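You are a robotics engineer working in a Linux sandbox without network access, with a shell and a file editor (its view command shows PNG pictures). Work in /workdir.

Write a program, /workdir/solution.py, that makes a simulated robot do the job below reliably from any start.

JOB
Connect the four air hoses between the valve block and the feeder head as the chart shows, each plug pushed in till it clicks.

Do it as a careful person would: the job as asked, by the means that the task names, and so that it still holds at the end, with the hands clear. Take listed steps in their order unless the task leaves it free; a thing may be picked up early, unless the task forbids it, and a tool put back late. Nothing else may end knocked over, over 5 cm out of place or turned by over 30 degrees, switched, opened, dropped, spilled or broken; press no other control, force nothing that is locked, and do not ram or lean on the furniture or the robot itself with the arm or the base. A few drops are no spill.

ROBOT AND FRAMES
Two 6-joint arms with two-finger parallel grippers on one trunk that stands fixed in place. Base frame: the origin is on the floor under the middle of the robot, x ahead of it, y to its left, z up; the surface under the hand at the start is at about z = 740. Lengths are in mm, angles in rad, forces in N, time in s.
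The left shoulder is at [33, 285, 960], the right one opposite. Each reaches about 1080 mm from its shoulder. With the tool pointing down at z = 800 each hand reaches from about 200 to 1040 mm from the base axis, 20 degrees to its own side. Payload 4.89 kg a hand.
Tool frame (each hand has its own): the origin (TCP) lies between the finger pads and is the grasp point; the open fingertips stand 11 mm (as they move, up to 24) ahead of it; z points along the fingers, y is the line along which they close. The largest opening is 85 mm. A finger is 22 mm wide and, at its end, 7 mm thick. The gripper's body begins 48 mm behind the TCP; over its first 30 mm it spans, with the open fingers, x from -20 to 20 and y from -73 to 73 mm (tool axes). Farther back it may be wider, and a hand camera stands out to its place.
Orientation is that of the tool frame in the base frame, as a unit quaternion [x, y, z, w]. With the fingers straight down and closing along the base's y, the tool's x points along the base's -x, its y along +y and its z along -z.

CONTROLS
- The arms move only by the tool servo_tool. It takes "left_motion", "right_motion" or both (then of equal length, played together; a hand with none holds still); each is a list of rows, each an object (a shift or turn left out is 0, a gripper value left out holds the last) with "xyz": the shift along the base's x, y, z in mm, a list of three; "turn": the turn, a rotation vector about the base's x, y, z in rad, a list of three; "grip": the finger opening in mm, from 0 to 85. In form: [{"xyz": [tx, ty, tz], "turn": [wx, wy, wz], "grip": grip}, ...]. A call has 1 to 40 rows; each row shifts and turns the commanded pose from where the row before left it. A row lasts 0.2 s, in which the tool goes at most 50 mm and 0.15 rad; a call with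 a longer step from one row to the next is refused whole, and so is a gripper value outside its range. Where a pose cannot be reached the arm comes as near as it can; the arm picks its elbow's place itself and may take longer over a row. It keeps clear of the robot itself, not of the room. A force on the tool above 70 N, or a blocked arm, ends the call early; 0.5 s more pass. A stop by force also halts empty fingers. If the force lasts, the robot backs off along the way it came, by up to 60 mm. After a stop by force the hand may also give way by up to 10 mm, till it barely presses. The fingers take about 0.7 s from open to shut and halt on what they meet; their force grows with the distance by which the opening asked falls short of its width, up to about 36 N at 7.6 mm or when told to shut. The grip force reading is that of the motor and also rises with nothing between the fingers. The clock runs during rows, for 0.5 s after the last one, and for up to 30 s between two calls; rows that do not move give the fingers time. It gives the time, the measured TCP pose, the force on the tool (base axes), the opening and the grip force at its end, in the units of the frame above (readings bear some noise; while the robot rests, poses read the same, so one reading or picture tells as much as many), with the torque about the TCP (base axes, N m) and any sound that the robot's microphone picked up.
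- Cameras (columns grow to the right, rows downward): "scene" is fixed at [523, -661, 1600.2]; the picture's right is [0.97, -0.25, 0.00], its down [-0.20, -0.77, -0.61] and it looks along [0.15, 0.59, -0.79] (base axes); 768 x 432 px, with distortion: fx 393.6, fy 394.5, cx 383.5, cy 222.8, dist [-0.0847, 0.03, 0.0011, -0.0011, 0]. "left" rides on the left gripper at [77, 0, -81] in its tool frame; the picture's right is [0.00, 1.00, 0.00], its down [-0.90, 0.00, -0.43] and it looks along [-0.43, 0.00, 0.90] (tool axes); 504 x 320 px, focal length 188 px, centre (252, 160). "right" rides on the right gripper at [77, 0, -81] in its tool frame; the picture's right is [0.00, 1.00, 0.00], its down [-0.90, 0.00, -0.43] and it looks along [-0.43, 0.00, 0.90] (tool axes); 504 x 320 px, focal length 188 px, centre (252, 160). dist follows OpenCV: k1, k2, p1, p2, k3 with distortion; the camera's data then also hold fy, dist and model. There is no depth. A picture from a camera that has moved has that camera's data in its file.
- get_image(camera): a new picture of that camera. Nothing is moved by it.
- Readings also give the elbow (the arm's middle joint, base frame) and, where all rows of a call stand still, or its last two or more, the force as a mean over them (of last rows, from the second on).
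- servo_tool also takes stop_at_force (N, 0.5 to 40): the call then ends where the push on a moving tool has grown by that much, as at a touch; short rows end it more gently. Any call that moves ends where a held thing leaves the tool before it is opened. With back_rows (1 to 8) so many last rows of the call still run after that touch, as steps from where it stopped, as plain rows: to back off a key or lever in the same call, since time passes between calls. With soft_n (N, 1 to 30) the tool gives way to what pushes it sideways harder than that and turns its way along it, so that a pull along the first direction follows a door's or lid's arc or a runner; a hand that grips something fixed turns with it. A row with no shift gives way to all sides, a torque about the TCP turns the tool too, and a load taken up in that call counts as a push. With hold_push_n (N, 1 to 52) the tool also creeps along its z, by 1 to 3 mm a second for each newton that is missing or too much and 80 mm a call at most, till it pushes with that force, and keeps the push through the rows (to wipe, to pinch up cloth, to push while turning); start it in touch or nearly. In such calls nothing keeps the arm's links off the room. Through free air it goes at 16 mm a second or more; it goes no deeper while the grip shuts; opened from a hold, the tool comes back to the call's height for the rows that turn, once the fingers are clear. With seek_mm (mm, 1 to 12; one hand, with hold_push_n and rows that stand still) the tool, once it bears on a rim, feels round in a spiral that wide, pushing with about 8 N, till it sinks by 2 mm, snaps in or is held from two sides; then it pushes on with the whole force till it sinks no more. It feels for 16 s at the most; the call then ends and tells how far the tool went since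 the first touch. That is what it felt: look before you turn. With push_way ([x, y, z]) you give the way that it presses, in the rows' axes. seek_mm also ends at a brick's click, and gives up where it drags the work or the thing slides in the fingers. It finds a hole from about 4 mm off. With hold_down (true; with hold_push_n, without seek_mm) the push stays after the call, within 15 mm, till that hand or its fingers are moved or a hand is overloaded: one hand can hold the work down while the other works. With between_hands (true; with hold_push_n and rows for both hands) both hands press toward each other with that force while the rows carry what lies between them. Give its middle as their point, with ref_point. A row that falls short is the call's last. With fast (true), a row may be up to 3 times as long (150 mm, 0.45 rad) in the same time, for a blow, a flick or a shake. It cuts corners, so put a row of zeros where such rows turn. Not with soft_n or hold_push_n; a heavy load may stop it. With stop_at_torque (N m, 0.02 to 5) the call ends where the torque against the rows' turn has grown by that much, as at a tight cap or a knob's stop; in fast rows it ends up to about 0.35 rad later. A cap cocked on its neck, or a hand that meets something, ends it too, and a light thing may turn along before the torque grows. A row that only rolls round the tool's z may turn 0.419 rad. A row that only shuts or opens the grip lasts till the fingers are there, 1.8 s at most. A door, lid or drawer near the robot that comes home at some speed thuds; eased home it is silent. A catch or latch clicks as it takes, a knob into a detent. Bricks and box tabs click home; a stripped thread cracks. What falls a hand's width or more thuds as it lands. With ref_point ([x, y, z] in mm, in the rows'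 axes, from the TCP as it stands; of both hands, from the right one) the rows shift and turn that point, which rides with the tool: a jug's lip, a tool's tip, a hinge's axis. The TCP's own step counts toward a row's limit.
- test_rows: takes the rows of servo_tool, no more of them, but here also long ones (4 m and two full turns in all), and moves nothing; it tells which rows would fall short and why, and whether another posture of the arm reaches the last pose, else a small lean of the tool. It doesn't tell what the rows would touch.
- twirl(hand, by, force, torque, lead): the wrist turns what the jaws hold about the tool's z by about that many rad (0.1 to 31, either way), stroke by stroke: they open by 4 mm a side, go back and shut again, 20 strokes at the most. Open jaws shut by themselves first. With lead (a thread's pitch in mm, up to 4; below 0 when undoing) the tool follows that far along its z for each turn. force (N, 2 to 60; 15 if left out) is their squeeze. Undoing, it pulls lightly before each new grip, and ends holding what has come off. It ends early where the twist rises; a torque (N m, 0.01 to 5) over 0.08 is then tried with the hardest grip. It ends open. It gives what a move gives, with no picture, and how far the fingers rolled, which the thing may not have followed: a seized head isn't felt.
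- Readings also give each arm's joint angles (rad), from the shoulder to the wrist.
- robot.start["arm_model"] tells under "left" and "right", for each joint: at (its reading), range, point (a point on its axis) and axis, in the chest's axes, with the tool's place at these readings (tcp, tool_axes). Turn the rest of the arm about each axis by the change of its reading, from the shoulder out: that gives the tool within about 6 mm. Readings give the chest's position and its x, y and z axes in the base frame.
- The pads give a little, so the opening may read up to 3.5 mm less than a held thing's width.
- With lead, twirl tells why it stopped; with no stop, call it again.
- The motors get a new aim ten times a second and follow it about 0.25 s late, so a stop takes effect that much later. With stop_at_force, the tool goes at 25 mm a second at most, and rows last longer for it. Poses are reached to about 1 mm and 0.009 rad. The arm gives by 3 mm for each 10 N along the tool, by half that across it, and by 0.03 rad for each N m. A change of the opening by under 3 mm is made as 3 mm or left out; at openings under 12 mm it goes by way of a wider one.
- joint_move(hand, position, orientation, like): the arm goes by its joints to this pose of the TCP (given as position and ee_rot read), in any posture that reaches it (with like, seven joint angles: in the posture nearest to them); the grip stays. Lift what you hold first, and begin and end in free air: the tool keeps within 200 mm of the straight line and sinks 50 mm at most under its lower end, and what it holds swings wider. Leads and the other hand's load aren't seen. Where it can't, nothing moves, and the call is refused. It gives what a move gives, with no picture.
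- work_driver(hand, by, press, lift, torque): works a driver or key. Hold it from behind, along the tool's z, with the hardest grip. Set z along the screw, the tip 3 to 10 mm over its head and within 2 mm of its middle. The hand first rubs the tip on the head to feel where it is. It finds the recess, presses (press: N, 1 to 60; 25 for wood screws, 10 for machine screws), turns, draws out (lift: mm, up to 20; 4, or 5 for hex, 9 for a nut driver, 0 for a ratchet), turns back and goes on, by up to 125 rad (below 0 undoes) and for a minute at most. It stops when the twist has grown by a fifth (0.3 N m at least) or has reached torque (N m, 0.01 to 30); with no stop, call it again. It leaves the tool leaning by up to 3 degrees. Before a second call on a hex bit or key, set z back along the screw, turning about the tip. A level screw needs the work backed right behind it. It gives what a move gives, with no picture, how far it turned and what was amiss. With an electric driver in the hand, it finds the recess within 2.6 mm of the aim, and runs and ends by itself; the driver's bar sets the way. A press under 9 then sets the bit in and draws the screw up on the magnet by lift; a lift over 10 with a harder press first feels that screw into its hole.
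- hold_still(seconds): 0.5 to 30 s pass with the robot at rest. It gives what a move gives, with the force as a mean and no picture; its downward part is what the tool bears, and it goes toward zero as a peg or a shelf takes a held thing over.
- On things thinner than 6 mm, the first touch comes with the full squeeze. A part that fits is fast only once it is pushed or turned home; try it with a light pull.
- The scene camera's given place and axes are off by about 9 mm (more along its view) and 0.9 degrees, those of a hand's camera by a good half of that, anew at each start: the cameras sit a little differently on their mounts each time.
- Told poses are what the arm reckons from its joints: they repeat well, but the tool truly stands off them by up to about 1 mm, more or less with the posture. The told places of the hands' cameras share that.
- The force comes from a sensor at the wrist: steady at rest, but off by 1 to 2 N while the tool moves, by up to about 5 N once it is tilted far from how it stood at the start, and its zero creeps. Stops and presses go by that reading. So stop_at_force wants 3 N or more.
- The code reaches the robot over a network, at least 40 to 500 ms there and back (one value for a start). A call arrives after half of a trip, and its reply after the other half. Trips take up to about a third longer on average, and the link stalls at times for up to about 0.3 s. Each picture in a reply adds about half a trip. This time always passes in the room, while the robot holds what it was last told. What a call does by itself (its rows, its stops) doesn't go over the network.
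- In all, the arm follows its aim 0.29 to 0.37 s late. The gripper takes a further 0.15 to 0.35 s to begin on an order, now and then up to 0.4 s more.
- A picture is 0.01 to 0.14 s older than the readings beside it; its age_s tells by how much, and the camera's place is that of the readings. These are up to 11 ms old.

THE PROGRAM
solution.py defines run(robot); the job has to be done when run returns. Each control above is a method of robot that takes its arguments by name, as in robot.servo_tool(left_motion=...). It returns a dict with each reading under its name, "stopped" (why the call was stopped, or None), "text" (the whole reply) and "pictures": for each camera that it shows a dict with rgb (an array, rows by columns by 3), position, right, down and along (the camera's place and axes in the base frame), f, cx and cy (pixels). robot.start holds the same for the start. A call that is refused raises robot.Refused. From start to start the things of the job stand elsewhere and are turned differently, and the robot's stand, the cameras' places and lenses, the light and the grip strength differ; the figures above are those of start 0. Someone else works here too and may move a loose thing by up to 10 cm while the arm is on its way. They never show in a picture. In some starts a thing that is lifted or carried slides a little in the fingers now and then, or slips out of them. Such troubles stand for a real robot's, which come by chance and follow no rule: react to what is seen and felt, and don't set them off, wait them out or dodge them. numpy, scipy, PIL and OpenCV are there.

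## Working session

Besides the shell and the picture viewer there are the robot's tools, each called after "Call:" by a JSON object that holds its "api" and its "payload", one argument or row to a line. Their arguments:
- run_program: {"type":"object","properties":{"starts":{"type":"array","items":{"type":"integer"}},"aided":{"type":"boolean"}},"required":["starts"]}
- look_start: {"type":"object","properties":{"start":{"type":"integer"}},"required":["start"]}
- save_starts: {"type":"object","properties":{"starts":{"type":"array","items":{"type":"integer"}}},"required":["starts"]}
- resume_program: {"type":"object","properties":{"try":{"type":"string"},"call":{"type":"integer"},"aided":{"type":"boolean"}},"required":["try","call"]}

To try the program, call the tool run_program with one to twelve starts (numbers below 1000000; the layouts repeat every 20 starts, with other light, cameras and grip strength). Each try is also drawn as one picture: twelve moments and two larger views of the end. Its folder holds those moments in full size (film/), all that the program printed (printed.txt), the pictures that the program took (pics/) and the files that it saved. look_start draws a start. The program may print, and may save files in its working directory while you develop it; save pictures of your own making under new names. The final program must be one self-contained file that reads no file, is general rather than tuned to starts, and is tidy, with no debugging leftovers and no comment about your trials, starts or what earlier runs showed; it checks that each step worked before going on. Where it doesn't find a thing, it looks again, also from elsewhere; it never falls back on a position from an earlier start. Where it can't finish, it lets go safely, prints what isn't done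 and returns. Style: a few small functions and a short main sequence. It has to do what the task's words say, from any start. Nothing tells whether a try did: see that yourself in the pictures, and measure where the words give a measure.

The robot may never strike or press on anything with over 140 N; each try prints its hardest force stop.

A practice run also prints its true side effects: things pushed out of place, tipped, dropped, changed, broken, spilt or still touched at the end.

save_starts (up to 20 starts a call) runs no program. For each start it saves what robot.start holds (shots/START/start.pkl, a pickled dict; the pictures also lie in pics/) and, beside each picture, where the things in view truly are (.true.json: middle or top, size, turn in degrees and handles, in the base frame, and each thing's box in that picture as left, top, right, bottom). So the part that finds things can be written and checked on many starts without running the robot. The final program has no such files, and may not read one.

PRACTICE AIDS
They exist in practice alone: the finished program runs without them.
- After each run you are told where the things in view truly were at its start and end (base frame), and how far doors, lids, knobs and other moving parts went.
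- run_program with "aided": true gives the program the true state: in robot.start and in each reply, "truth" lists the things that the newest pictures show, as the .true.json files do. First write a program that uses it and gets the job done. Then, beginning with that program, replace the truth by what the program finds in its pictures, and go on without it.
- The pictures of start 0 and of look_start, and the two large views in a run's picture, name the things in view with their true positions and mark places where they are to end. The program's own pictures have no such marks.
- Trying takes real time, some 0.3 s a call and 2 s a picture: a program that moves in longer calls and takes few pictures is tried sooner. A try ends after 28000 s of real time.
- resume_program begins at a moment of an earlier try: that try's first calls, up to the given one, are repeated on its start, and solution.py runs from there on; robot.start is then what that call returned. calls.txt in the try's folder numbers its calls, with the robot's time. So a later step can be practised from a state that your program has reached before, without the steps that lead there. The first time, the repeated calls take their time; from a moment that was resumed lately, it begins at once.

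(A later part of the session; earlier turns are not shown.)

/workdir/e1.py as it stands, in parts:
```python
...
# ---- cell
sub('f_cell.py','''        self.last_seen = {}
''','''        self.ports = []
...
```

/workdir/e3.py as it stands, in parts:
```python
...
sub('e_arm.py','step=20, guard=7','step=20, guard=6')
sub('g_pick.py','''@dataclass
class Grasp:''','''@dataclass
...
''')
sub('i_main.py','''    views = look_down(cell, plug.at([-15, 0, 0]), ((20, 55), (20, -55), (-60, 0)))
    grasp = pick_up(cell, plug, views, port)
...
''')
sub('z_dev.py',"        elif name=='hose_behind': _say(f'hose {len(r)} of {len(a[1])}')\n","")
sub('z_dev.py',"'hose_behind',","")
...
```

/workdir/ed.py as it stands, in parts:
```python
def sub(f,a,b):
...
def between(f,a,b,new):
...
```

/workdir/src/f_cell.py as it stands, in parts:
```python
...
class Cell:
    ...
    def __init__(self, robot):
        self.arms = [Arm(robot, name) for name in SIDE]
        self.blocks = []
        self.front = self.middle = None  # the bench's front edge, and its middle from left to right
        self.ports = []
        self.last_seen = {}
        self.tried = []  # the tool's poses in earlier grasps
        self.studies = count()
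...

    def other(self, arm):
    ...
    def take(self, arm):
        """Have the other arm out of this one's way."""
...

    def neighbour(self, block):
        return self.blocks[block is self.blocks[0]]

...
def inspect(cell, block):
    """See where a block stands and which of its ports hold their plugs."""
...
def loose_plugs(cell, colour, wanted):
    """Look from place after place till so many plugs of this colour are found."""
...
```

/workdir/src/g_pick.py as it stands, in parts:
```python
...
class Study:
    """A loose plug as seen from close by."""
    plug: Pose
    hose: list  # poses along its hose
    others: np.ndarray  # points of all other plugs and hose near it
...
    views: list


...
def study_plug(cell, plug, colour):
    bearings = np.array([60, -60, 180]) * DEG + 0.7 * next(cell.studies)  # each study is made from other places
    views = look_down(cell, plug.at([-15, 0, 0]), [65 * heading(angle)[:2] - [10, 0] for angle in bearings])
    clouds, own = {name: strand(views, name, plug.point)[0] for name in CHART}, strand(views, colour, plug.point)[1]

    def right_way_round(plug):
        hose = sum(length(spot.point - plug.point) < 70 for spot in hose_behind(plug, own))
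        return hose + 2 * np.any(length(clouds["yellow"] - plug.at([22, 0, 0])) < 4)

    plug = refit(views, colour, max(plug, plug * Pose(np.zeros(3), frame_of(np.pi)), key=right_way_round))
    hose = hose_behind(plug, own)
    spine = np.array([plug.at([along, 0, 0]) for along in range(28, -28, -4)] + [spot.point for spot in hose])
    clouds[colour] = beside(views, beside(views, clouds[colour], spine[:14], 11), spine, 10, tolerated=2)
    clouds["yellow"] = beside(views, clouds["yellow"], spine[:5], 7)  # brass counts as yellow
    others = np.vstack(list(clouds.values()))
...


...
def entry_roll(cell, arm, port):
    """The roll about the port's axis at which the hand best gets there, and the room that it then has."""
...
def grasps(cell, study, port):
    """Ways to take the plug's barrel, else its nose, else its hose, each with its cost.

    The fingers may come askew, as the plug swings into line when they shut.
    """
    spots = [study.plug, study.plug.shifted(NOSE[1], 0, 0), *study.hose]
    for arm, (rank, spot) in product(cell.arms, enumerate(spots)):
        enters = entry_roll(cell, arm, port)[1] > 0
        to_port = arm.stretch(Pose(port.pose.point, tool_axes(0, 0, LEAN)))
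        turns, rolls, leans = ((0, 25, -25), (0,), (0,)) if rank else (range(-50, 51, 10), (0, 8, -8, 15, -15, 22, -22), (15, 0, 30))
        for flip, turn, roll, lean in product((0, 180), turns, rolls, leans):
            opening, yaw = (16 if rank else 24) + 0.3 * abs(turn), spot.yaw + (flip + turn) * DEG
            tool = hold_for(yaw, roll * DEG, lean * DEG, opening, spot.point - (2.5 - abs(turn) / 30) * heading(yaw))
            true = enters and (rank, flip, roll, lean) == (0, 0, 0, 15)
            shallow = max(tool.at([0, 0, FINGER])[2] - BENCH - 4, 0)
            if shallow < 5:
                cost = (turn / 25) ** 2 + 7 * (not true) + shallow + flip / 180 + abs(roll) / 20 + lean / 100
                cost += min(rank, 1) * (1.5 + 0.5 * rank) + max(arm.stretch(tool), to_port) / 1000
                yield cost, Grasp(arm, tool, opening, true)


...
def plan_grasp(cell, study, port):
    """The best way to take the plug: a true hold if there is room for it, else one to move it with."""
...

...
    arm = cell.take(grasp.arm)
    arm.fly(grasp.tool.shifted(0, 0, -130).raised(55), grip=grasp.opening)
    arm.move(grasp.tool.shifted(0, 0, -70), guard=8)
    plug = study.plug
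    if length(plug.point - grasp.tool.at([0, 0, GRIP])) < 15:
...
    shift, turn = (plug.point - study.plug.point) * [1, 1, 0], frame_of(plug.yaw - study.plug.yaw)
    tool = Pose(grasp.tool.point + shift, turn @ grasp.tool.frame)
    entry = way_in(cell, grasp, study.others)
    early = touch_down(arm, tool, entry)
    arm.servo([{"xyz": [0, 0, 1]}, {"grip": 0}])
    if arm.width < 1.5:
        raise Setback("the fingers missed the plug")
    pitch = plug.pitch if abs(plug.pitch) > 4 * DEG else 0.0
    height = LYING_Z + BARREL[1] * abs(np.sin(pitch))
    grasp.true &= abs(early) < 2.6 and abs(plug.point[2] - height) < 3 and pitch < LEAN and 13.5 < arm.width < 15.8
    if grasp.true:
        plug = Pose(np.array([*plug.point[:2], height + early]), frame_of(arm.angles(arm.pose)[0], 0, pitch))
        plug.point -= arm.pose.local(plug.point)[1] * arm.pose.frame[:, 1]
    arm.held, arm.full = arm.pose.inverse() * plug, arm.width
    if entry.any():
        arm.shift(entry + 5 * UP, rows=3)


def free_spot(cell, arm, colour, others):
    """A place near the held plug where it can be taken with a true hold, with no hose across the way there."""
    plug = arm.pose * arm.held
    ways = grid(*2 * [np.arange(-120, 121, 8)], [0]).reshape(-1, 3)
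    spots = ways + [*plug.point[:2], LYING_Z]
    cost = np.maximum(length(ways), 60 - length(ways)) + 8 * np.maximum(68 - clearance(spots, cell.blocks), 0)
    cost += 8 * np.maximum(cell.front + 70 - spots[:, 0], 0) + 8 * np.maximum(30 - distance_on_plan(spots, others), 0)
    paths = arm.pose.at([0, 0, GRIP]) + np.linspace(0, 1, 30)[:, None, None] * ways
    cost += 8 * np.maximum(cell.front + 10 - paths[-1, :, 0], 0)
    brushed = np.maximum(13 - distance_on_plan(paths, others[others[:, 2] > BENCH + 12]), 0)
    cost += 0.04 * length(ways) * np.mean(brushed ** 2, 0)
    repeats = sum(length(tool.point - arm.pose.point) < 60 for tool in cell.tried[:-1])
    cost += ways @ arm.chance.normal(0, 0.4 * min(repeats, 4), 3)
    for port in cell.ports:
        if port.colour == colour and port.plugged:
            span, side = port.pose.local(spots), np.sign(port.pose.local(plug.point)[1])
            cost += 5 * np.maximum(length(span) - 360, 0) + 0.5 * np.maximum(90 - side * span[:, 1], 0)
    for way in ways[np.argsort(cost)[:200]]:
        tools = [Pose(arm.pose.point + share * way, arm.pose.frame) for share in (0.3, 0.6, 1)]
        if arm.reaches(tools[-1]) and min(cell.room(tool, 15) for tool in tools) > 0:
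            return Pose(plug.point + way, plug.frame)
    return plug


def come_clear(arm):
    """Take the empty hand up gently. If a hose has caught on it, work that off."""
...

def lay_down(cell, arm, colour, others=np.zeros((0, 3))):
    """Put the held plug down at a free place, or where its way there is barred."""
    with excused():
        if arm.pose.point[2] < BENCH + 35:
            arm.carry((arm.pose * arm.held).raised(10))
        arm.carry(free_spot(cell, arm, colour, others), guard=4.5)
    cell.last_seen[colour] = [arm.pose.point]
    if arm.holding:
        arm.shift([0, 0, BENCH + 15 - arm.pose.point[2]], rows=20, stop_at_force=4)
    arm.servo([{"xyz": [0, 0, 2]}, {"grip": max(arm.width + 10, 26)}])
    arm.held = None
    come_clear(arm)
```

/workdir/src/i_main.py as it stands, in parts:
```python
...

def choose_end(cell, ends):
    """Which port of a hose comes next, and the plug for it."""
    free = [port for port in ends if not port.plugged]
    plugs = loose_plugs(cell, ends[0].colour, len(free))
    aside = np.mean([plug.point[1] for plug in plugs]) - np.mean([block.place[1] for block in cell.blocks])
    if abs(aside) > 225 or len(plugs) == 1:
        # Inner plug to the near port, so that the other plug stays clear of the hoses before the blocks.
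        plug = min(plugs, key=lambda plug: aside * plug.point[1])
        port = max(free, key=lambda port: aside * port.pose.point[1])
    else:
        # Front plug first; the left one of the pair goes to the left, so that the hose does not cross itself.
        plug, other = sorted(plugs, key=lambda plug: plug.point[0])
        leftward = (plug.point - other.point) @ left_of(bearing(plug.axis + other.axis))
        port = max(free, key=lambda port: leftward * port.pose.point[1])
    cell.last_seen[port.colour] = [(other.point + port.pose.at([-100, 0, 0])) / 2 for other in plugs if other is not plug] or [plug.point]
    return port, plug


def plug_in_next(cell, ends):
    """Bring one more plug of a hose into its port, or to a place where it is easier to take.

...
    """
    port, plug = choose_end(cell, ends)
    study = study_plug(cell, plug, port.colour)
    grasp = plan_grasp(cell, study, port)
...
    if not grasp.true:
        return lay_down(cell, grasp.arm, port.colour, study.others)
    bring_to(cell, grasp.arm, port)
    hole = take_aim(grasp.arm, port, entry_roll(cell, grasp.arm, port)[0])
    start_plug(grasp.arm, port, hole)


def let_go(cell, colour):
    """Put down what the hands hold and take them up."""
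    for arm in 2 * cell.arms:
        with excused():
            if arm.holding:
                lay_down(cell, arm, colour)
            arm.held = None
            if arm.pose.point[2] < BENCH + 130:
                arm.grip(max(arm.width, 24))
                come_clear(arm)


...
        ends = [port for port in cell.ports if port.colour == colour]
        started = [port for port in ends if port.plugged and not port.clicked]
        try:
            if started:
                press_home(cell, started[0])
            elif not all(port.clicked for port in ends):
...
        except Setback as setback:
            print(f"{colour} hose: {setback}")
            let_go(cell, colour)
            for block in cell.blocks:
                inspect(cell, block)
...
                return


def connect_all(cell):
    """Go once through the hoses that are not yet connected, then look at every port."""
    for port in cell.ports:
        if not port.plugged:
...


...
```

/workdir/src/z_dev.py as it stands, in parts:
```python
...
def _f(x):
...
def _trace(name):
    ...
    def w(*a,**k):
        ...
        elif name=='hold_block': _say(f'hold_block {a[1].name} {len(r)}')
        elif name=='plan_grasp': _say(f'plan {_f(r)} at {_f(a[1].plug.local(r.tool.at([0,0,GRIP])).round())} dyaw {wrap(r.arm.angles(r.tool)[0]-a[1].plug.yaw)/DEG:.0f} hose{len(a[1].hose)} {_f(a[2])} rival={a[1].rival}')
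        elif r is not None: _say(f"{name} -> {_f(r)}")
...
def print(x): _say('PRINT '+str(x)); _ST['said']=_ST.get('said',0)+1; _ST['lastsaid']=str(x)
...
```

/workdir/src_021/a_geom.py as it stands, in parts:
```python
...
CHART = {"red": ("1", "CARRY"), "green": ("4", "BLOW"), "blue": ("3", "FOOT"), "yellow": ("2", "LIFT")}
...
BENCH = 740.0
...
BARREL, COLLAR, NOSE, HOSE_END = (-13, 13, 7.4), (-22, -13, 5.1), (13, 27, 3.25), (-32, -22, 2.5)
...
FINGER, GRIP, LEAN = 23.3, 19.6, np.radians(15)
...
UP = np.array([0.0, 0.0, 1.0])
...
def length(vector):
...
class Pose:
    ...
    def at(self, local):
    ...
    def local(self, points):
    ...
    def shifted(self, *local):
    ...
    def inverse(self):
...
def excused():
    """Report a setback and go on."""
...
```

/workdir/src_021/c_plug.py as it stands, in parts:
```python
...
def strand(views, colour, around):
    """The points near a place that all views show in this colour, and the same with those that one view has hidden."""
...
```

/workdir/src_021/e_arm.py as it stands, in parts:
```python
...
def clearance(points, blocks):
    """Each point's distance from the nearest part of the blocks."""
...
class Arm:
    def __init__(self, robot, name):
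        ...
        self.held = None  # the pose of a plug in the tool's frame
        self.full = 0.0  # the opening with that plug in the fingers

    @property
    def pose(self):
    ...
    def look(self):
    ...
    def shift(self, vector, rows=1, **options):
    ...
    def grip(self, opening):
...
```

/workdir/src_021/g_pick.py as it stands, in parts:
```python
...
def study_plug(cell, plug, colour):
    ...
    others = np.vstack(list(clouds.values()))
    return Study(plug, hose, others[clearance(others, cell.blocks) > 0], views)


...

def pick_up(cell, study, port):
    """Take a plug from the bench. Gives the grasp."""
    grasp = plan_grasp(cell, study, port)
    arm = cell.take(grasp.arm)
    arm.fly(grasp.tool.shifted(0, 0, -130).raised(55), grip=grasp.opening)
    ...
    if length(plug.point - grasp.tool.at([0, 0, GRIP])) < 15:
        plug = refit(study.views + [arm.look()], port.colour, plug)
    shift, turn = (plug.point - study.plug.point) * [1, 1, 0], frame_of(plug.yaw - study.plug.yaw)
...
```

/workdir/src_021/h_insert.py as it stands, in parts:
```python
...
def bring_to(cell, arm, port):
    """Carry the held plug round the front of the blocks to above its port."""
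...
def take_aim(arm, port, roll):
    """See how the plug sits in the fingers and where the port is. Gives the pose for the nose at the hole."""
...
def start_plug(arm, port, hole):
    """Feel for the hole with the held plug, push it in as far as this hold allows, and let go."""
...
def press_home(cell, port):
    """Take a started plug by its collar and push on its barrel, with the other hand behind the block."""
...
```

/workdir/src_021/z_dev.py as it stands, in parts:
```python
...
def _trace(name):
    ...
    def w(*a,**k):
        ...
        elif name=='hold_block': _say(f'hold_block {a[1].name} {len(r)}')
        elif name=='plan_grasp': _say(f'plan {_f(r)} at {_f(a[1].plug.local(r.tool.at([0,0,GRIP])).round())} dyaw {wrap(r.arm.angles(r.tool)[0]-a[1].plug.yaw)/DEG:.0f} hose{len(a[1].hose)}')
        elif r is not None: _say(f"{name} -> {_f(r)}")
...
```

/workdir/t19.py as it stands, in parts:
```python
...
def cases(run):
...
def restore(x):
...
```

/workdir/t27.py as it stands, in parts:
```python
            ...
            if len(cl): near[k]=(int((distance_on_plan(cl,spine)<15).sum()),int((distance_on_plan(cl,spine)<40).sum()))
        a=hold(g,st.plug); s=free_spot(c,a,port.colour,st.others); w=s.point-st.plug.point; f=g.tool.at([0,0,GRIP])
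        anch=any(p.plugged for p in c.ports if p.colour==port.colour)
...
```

View /workdir/v/m.png

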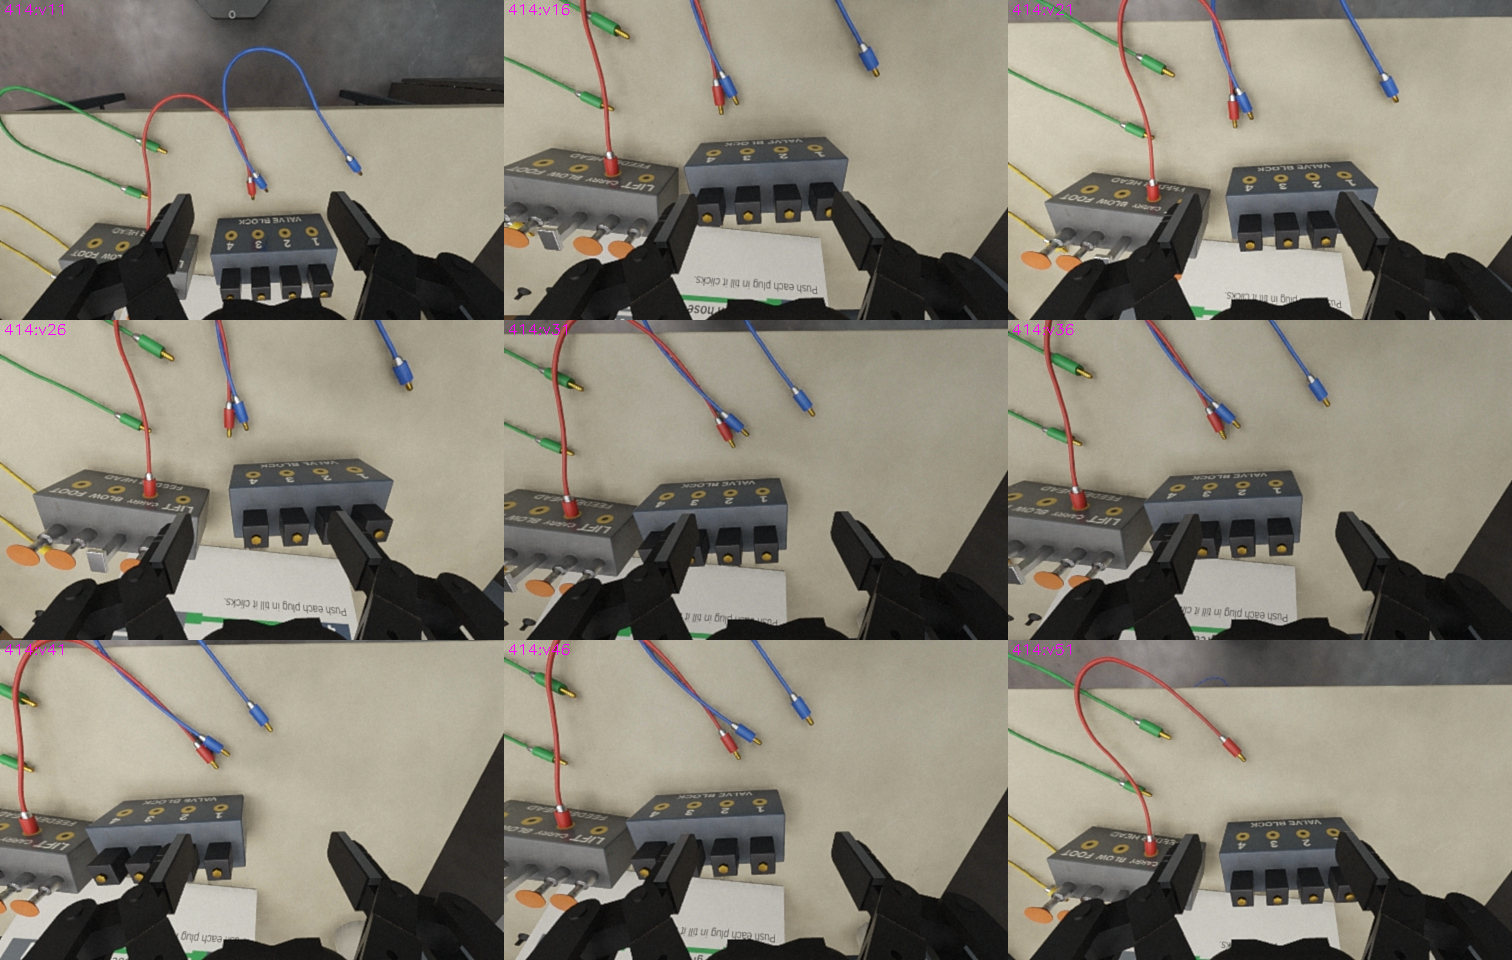

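```bash
cd /workdir && python3 - <<'E'
from ed import sub,between
sub('g_pick.py','''    others: np.ndarray  # points of all other plugs and hose near it
''','''    others: np.ndarray  # points of all other plugs and hose near it
    rival: str  # the colour of an unfinished hose that lies against it, if there is one
''')
sub('g_pick.py','''    return Study(plug, hose, others[clearance(others, cell.blocks) > 0], views)
''','''    size, rival = max([(40, "")] + [(np.sum(length(clouds[port.colour] - plug.point) < 24), port.colour)
                                    for port in cell.ports if port.colour != colour and not port.plugged])
    return Study(plug, hose, others[clearance(others, cell.blocks) > 0], rival, views)
''')
sub('g_pick.py','''    size, rival = max(''','''    _, rival = max(''')
sub('g_pick.py','''def pick_up(cell, study, port):
    """Take a plug from the bench. Gives the grasp."""
    grasp = plan_grasp(cell, study, port)
''','''def pick_up(cell, study, grasp, colour):
    """Take a plug from the bench, and note in the grasp whether the hold has come out true."""
''')
sub('g_pick.py','''[arm.look()], port.colour, plug)''','''[arm.look()], colour, plug)''')
sub('g_pick.py','''        arm.shift(entry + 5 * UP, rows=3)
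    return grasp
''','''        arm.shift(entry + 5 * UP, rows=3)
''')
sub('f_cell.py','''        self.studies = count()
''','''        self.studies = count()
        self.tangles = Counter()
''')
between('i_main.py','def plug_in_next','def let_go','''def plug_in_next(cell, ends):
    """Bring one more plug of a hose into its port, or to a place where it is easier to take.

    A hose that lies on the plug would only ride along, so every second time its colour is given back instead.
    """
    port, plug = choose_end(cell, ends)
    study = study_plug(cell, plug, port.colour)
    grasp = plan_grasp(cell, study, port)
    if study.rival and not grasp.true:
        cell.tangles[port.name] += 1
        if cell.tangles[port.name] % 2 == 0:
            return study.rival
    pick_up(cell, study, grasp, port.colour)
    if not grasp.true:
        return lay_down(cell, grasp.arm, port.colour, study.others)
    bring_to(cell, grasp.arm, port)
    hole = take_aim(grasp.arm, port, entry_roll(cell, grasp.arm, port)[0])
    start_plug(grasp.arm, port, hole)


''')
between('i_main.py','def connect(cell','def connect_all','''def connect(cell, wanted):
    """Work at a hose till both plugs have clicked, or till the same setback keeps coming."""
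    rival, setbacks = None, Counter()
    for _ in range(18):
        colour, rival = rival or wanted, None
        ends = [port for port in cell.ports if port.colour == colour]
        started = [port for port in ends if port.plugged and not port.clicked]
        try:
            if started:
                press_home(cell, started[0])
            elif not all(port.clicked for port in ends):
                rival = plug_in_next(cell, ends)
        except Setback as setback:
            print(f"{colour} hose: {setback}")
            let_go(cell, colour)
            for block in cell.blocks:
                inspect(cell, block)
            setbacks[str(setback)] += 1
            if setbacks[str(setback)] == 4:
                return


''')
sub('z_dev.py',"hose{len(a[1].hose)}')","hose{len(a[1].hose)} {_f(a[2])} rival={a[1].rival}')")
E
cat > t29.py <<'E'
from t19 import *
for r in sys.argv[1:]:
  for d in sorted(glob.glob(f'runs/{r}_start*')):
    line=''
    for x in cases(d[5:])[:24]:
        if x[0][5]: continue
        if r in('022','023','024'): x=(x[0],x[1]|{'CARRY'},x[2])
        try: c,vs,st,port=restore(x)
        except Setback: continue
        n={k:int(np.sum(length(strand(vs,k,st.plug.point)[0]-st.plug.point)<24)) for k in CHART if k!=port.colour}
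        line+=f' {port.colour[0]}{x[0][1][0]}:{st.rival or "-"}{n.get(st.rival,"")}'
    if line: print(d[5:],line,flush=True)
E
python3 t29.py 021 020 017 023 024
```

```text
021_start400  g47:-
021_start403  g47:yellow486
021_start404  g45:- y77:-
021_start405  g43:-
021_start406  r25:-
021_start408  g57:-
021_start409  g35:- g50:- g56:-
021_start414  r37:blue309 r42:blue284
021_start417  r17:green128 g40:- g55:- g60:- g72:-
021_start418  r31:- r48:green217 r59:green216 y118:-
020_start301  r25:-
020_start303  g41:yellow459
020_start304  g51:- y112:- y123:- y129:- y140:- y145:- y150:- y161:- y166:- y177:- y182:- y187:-
020_start307  r25:-
020_start308  g63:- y104:- y109:-
020_start309  g31:- g46:- g54:-
020_start310  g54:-
020_start316  r23:- r28:-
017_start200  g39:-
017_start201  r25:- y107:- y127:- y146:- y166:- y214:-
017_start205  g39:-
017_start206  b71:-
017_start208  g54:- y95:- y107:- y119:- y124:-
017_start209  g33:- g46:- g51:- g56:- g61:- g68:- g73:- g84:- g95:- g100:- g111:- g122:- g127:- g180:- g187:- g194:- g203:-
017_start210  g51:- y104:- b135:- b178:-
017_start217  r15:green104 r28:- g54:- g65:- g70:-
017_start218  r27:green89 y76:-
017_start219  y65:-
023_start414  b16:red394 b21:red371 b26:red324 b31:red352 b36:red294 b41:red332 b46:red332 b51:red298 b56:red313 b61:red308 b66:red299 b71:red369 b76:red339 r81:blue266 r86:blue248 r91:blue240 r96:blue244 r108:- r119:- r130:- r141:- r146:- r158:-
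024_start414  r8:blue345 r13:blue276 r18:blue307 r23:blue314 r28:blue320 r33:blue284 r38:blue297 r43:blue309 r48:blue67
```

```bash
cd /workdir && python3 mkres.py 021_start414 red blue && python3 -c "import solution"
```

```text
(no output)
```

Call:
{"api": "resume_program", "payload": {
  "try": "021_start414",
  "call": 125
}}

```text
start 414: the program ran to its end; ended at 854 s after 296 calls; force stops 0; side effects: none; picture: runs/025_start414/film.png
truly, at the start (base frame, mm): red hose middle [556.0, 185.0, 746.0]; red plug middle [634.0, 66.0, 747.0], turned -163.0 degrees; red plug middle [543.0, 56.0, 747.0], turned -164.0 degrees; yellow hose middle [720.0, -403.0, 743.0]; yellow plug middle [801.0, -292.0, 747.0], turned -57.0 degrees; yellow plug middle [855.0, -376.0, 747.0], turned -57.0 degrees; blue hose middle [561.0, 324.0, 745.0]; blue plug middle [685.0, 395.0, 747.0], turned -82.0 degrees; blue plug middle [687.0, 299.0, 748.0], turned -75.0 degrees; green hose middle [511.0, -229.0, 743.0]; green plug middle [530.0, -92.0, 747.0], turned -29.0 degrees; green plug middle [617.0, -141.0, 747.0], turned -29.0 degrees; feeder head middle [746.0, -151.0, 805.0], turned -101.0 degrees; valve block middle [719.0, 97.0, 801.0], turned -88.0 degrees
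truly, at the end (base frame, mm): red hose middle [575.0, 20.0, 762.0]; red plug middle [665.0, 164.0, 788.0], turned -87.0 degrees; red plug middle [701.0, -118.0, 788.0], turned -102.0 degrees; yellow hose middle [720.0, -403.0, 743.0]; yellow plug middle [801.0, -292.0, 747.0], turned -57.0 degrees; yellow plug middle [855.0, -376.0, 747.0], turned -57.0 degrees; blue hose middle [603.0, -68.0, 773.0]; blue plug middle [668.0, 71.0, 788.0], turned -86.0 degrees; blue plug middle [683.0, -209.0, 788.0], turned -101.0 degrees; green hose middle [511.0, -229.0, 743.0]; green plug middle [530.0, -92.0, 748.0], turned -29.0 degrees; green plug middle [617.0, -141.0, 747.0], turned -29.0 degrees; feeder head middle [746.0, -151.0, 805.0], turned -101.0 degrees; valve block middle [719.0, 97.0, 801.0], turned -88.0 degrees; hose chart middle [959.0, -7.0, 873.0], turned -99.0 degrees
2 ['1', 'CARRY', '3', 'FOOT']
```

```bash
cd /workdir; d=$(ls -d runs/*_start414 | tail -1); echo $d; grep -n "connect \|plan G\|free_spot\|thud\|PRINT\|fit \[v[0-9]* v[0-9]*\] \|start_plug" $d/trace.txt | cut -c1-150
```

```text
runs/025_start414
6:  14  257.3 connect  red
7:  19  267.4  fit [v6 v7] P(653.6,52.9,748.4 y-9.5 p-1.4 s0.84) moved[-1.35, 1.03, 1.01]
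9:  25  276.3  plan G(left [9.0, 0.0, -0.0] o16.0 False w85.1) at [-118.0, -16.0, -6.0] dyaw 18 hose7 red@1 rival=blue
14:  33  297.9   free_spot -> P(613.4,100.6,757.3 y-9.6 p-1.3 s0.00)
15:  43  322.2  fit [v11 v12] P(527.6,144.3,747.0 y67.2 p-1.6 s0.81) moved[0.36, 0.37, -0.4]
16:  43  322.2  fit [v11 v12] P(463.0,25.8,743.5 y71.4 p13.2 s0.70) moved[-2.19, 0.48, -3.93]
18:  49  329.1  plan G(left [67.0, 0.0, 15.0] o24.0 True w85.1) at [-3.0, -0.0, 0.0] dyaw 0 hose8 red@1 rival=
29:  63  368.5  start_plug left red@1 P(676.3,164.5,787.7 y2.4 p0.0 s0.00)
31:  86  404.4 connect  blue
32:  91  409.9  fit [v19 v20] P(593.1,273.5,747.7 y30.8 p2.1 s0.82) moved[0.02, 0.29, 0.28]
33:  91  409.9  fit [v19 v20] P(604.5,93.0,748.2 y-0.3 p1.8 s0.83) moved[-0.68, -0.21, 0.78]
35:  97  417.5  plan G(left [31.0, 0.0, 15.0] o24.0 True w85.1) at [-3.0, -0.0, 1.0] dyaw 0 hose7 blue@3 rival=
46: 111  459.1  start_plug left blue@3 P(680.1,72.6,787.6 y2.2 p0.0 s0.00)
48: 136  495.8  fit [v27 v28] P(612.5,87.8,746.6 y16.0 p1.5 s0.79) moved[0.05, -0.16, -0.76]
50: 142  501.9  plan G(right [16.0, 0.0, 15.0] o24.0 True w84.8) at [-3.0, -0.0, 1.0] dyaw 0 hose8 blue@FOOT rival=
57: 149  524.0  PRINT blue hose: stopped in row 5 (right hand): the force on the tool changed by as much as was asked; the commanded pose now lies on 
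69: 173  573.3  fit [v39 v40] P(617.1,92.2,747.4 y20.6 p-2.2 s0.78) moved[-1.45, -0.54, -0.04]
71: 179  580.4  plan G(right [18.0, 0.0, -0.0] o16.0 False w84.8) at [-68.0, 0.0, -6.0] dyaw -2 hose7 blue@FOOT rival=
76: 188  606.2   free_spot -> P(608.3,116.1,756.4 y19.7 p-3.2 s0.00)
77: 199  635.4  fit [v44 v45] P(632.1,94.8,747.6 y21.1 p1.7 s0.78) moved[-1.89, -0.03, 0.2]
79: 205  643.1  plan G(right [19.0, 0.0, -0.0] o16.0 False w26.4) at [-94.0, 2.0, 3.0] dyaw -2 hose8 blue@FOOT rival=
84: 214  669.6   free_spot -> P(632.1,118.8,756.6 y21.1 p3.0 s0.00)
85: 225  697.7  fit [v49 v50] P(637.9,102.1,747.8 y21.7 p2.7 s0.79) moved[-2.94, 0.13, 0.43]
87: 231  704.0  plan G(right [-8.0, 0.0, 30.0] o33.0 False w26.4) at [-2.0, 1.0, 2.0] dyaw -30 hose8 blue@FOOT rival=
93: 242  732.5   free_spot -> P(581.5,110.2,756.7 y21.6 p1.6 s0.00)
94: 253  761.5  fit [v55 v56] P(606.0,112.1,749.3 y47.0 p1.1 s0.81) moved[-0.37, 1.3, 1.85]
96: 259  768.3  plan G(right [17.0, 0.0, 15.0] o33.0 True w26.4) at [-1.0, 1.0, -0.0] dyaw -30 hose8 blue@FOOT rival=
107: 274  819.9  start_plug right blue@FOOT P(693.5,-210.9,787.8 y-11.1 p0.0 s0.00)
109: 296  853.6 PRINT ['1', 'CARRY', '3', 'FOOT']
```

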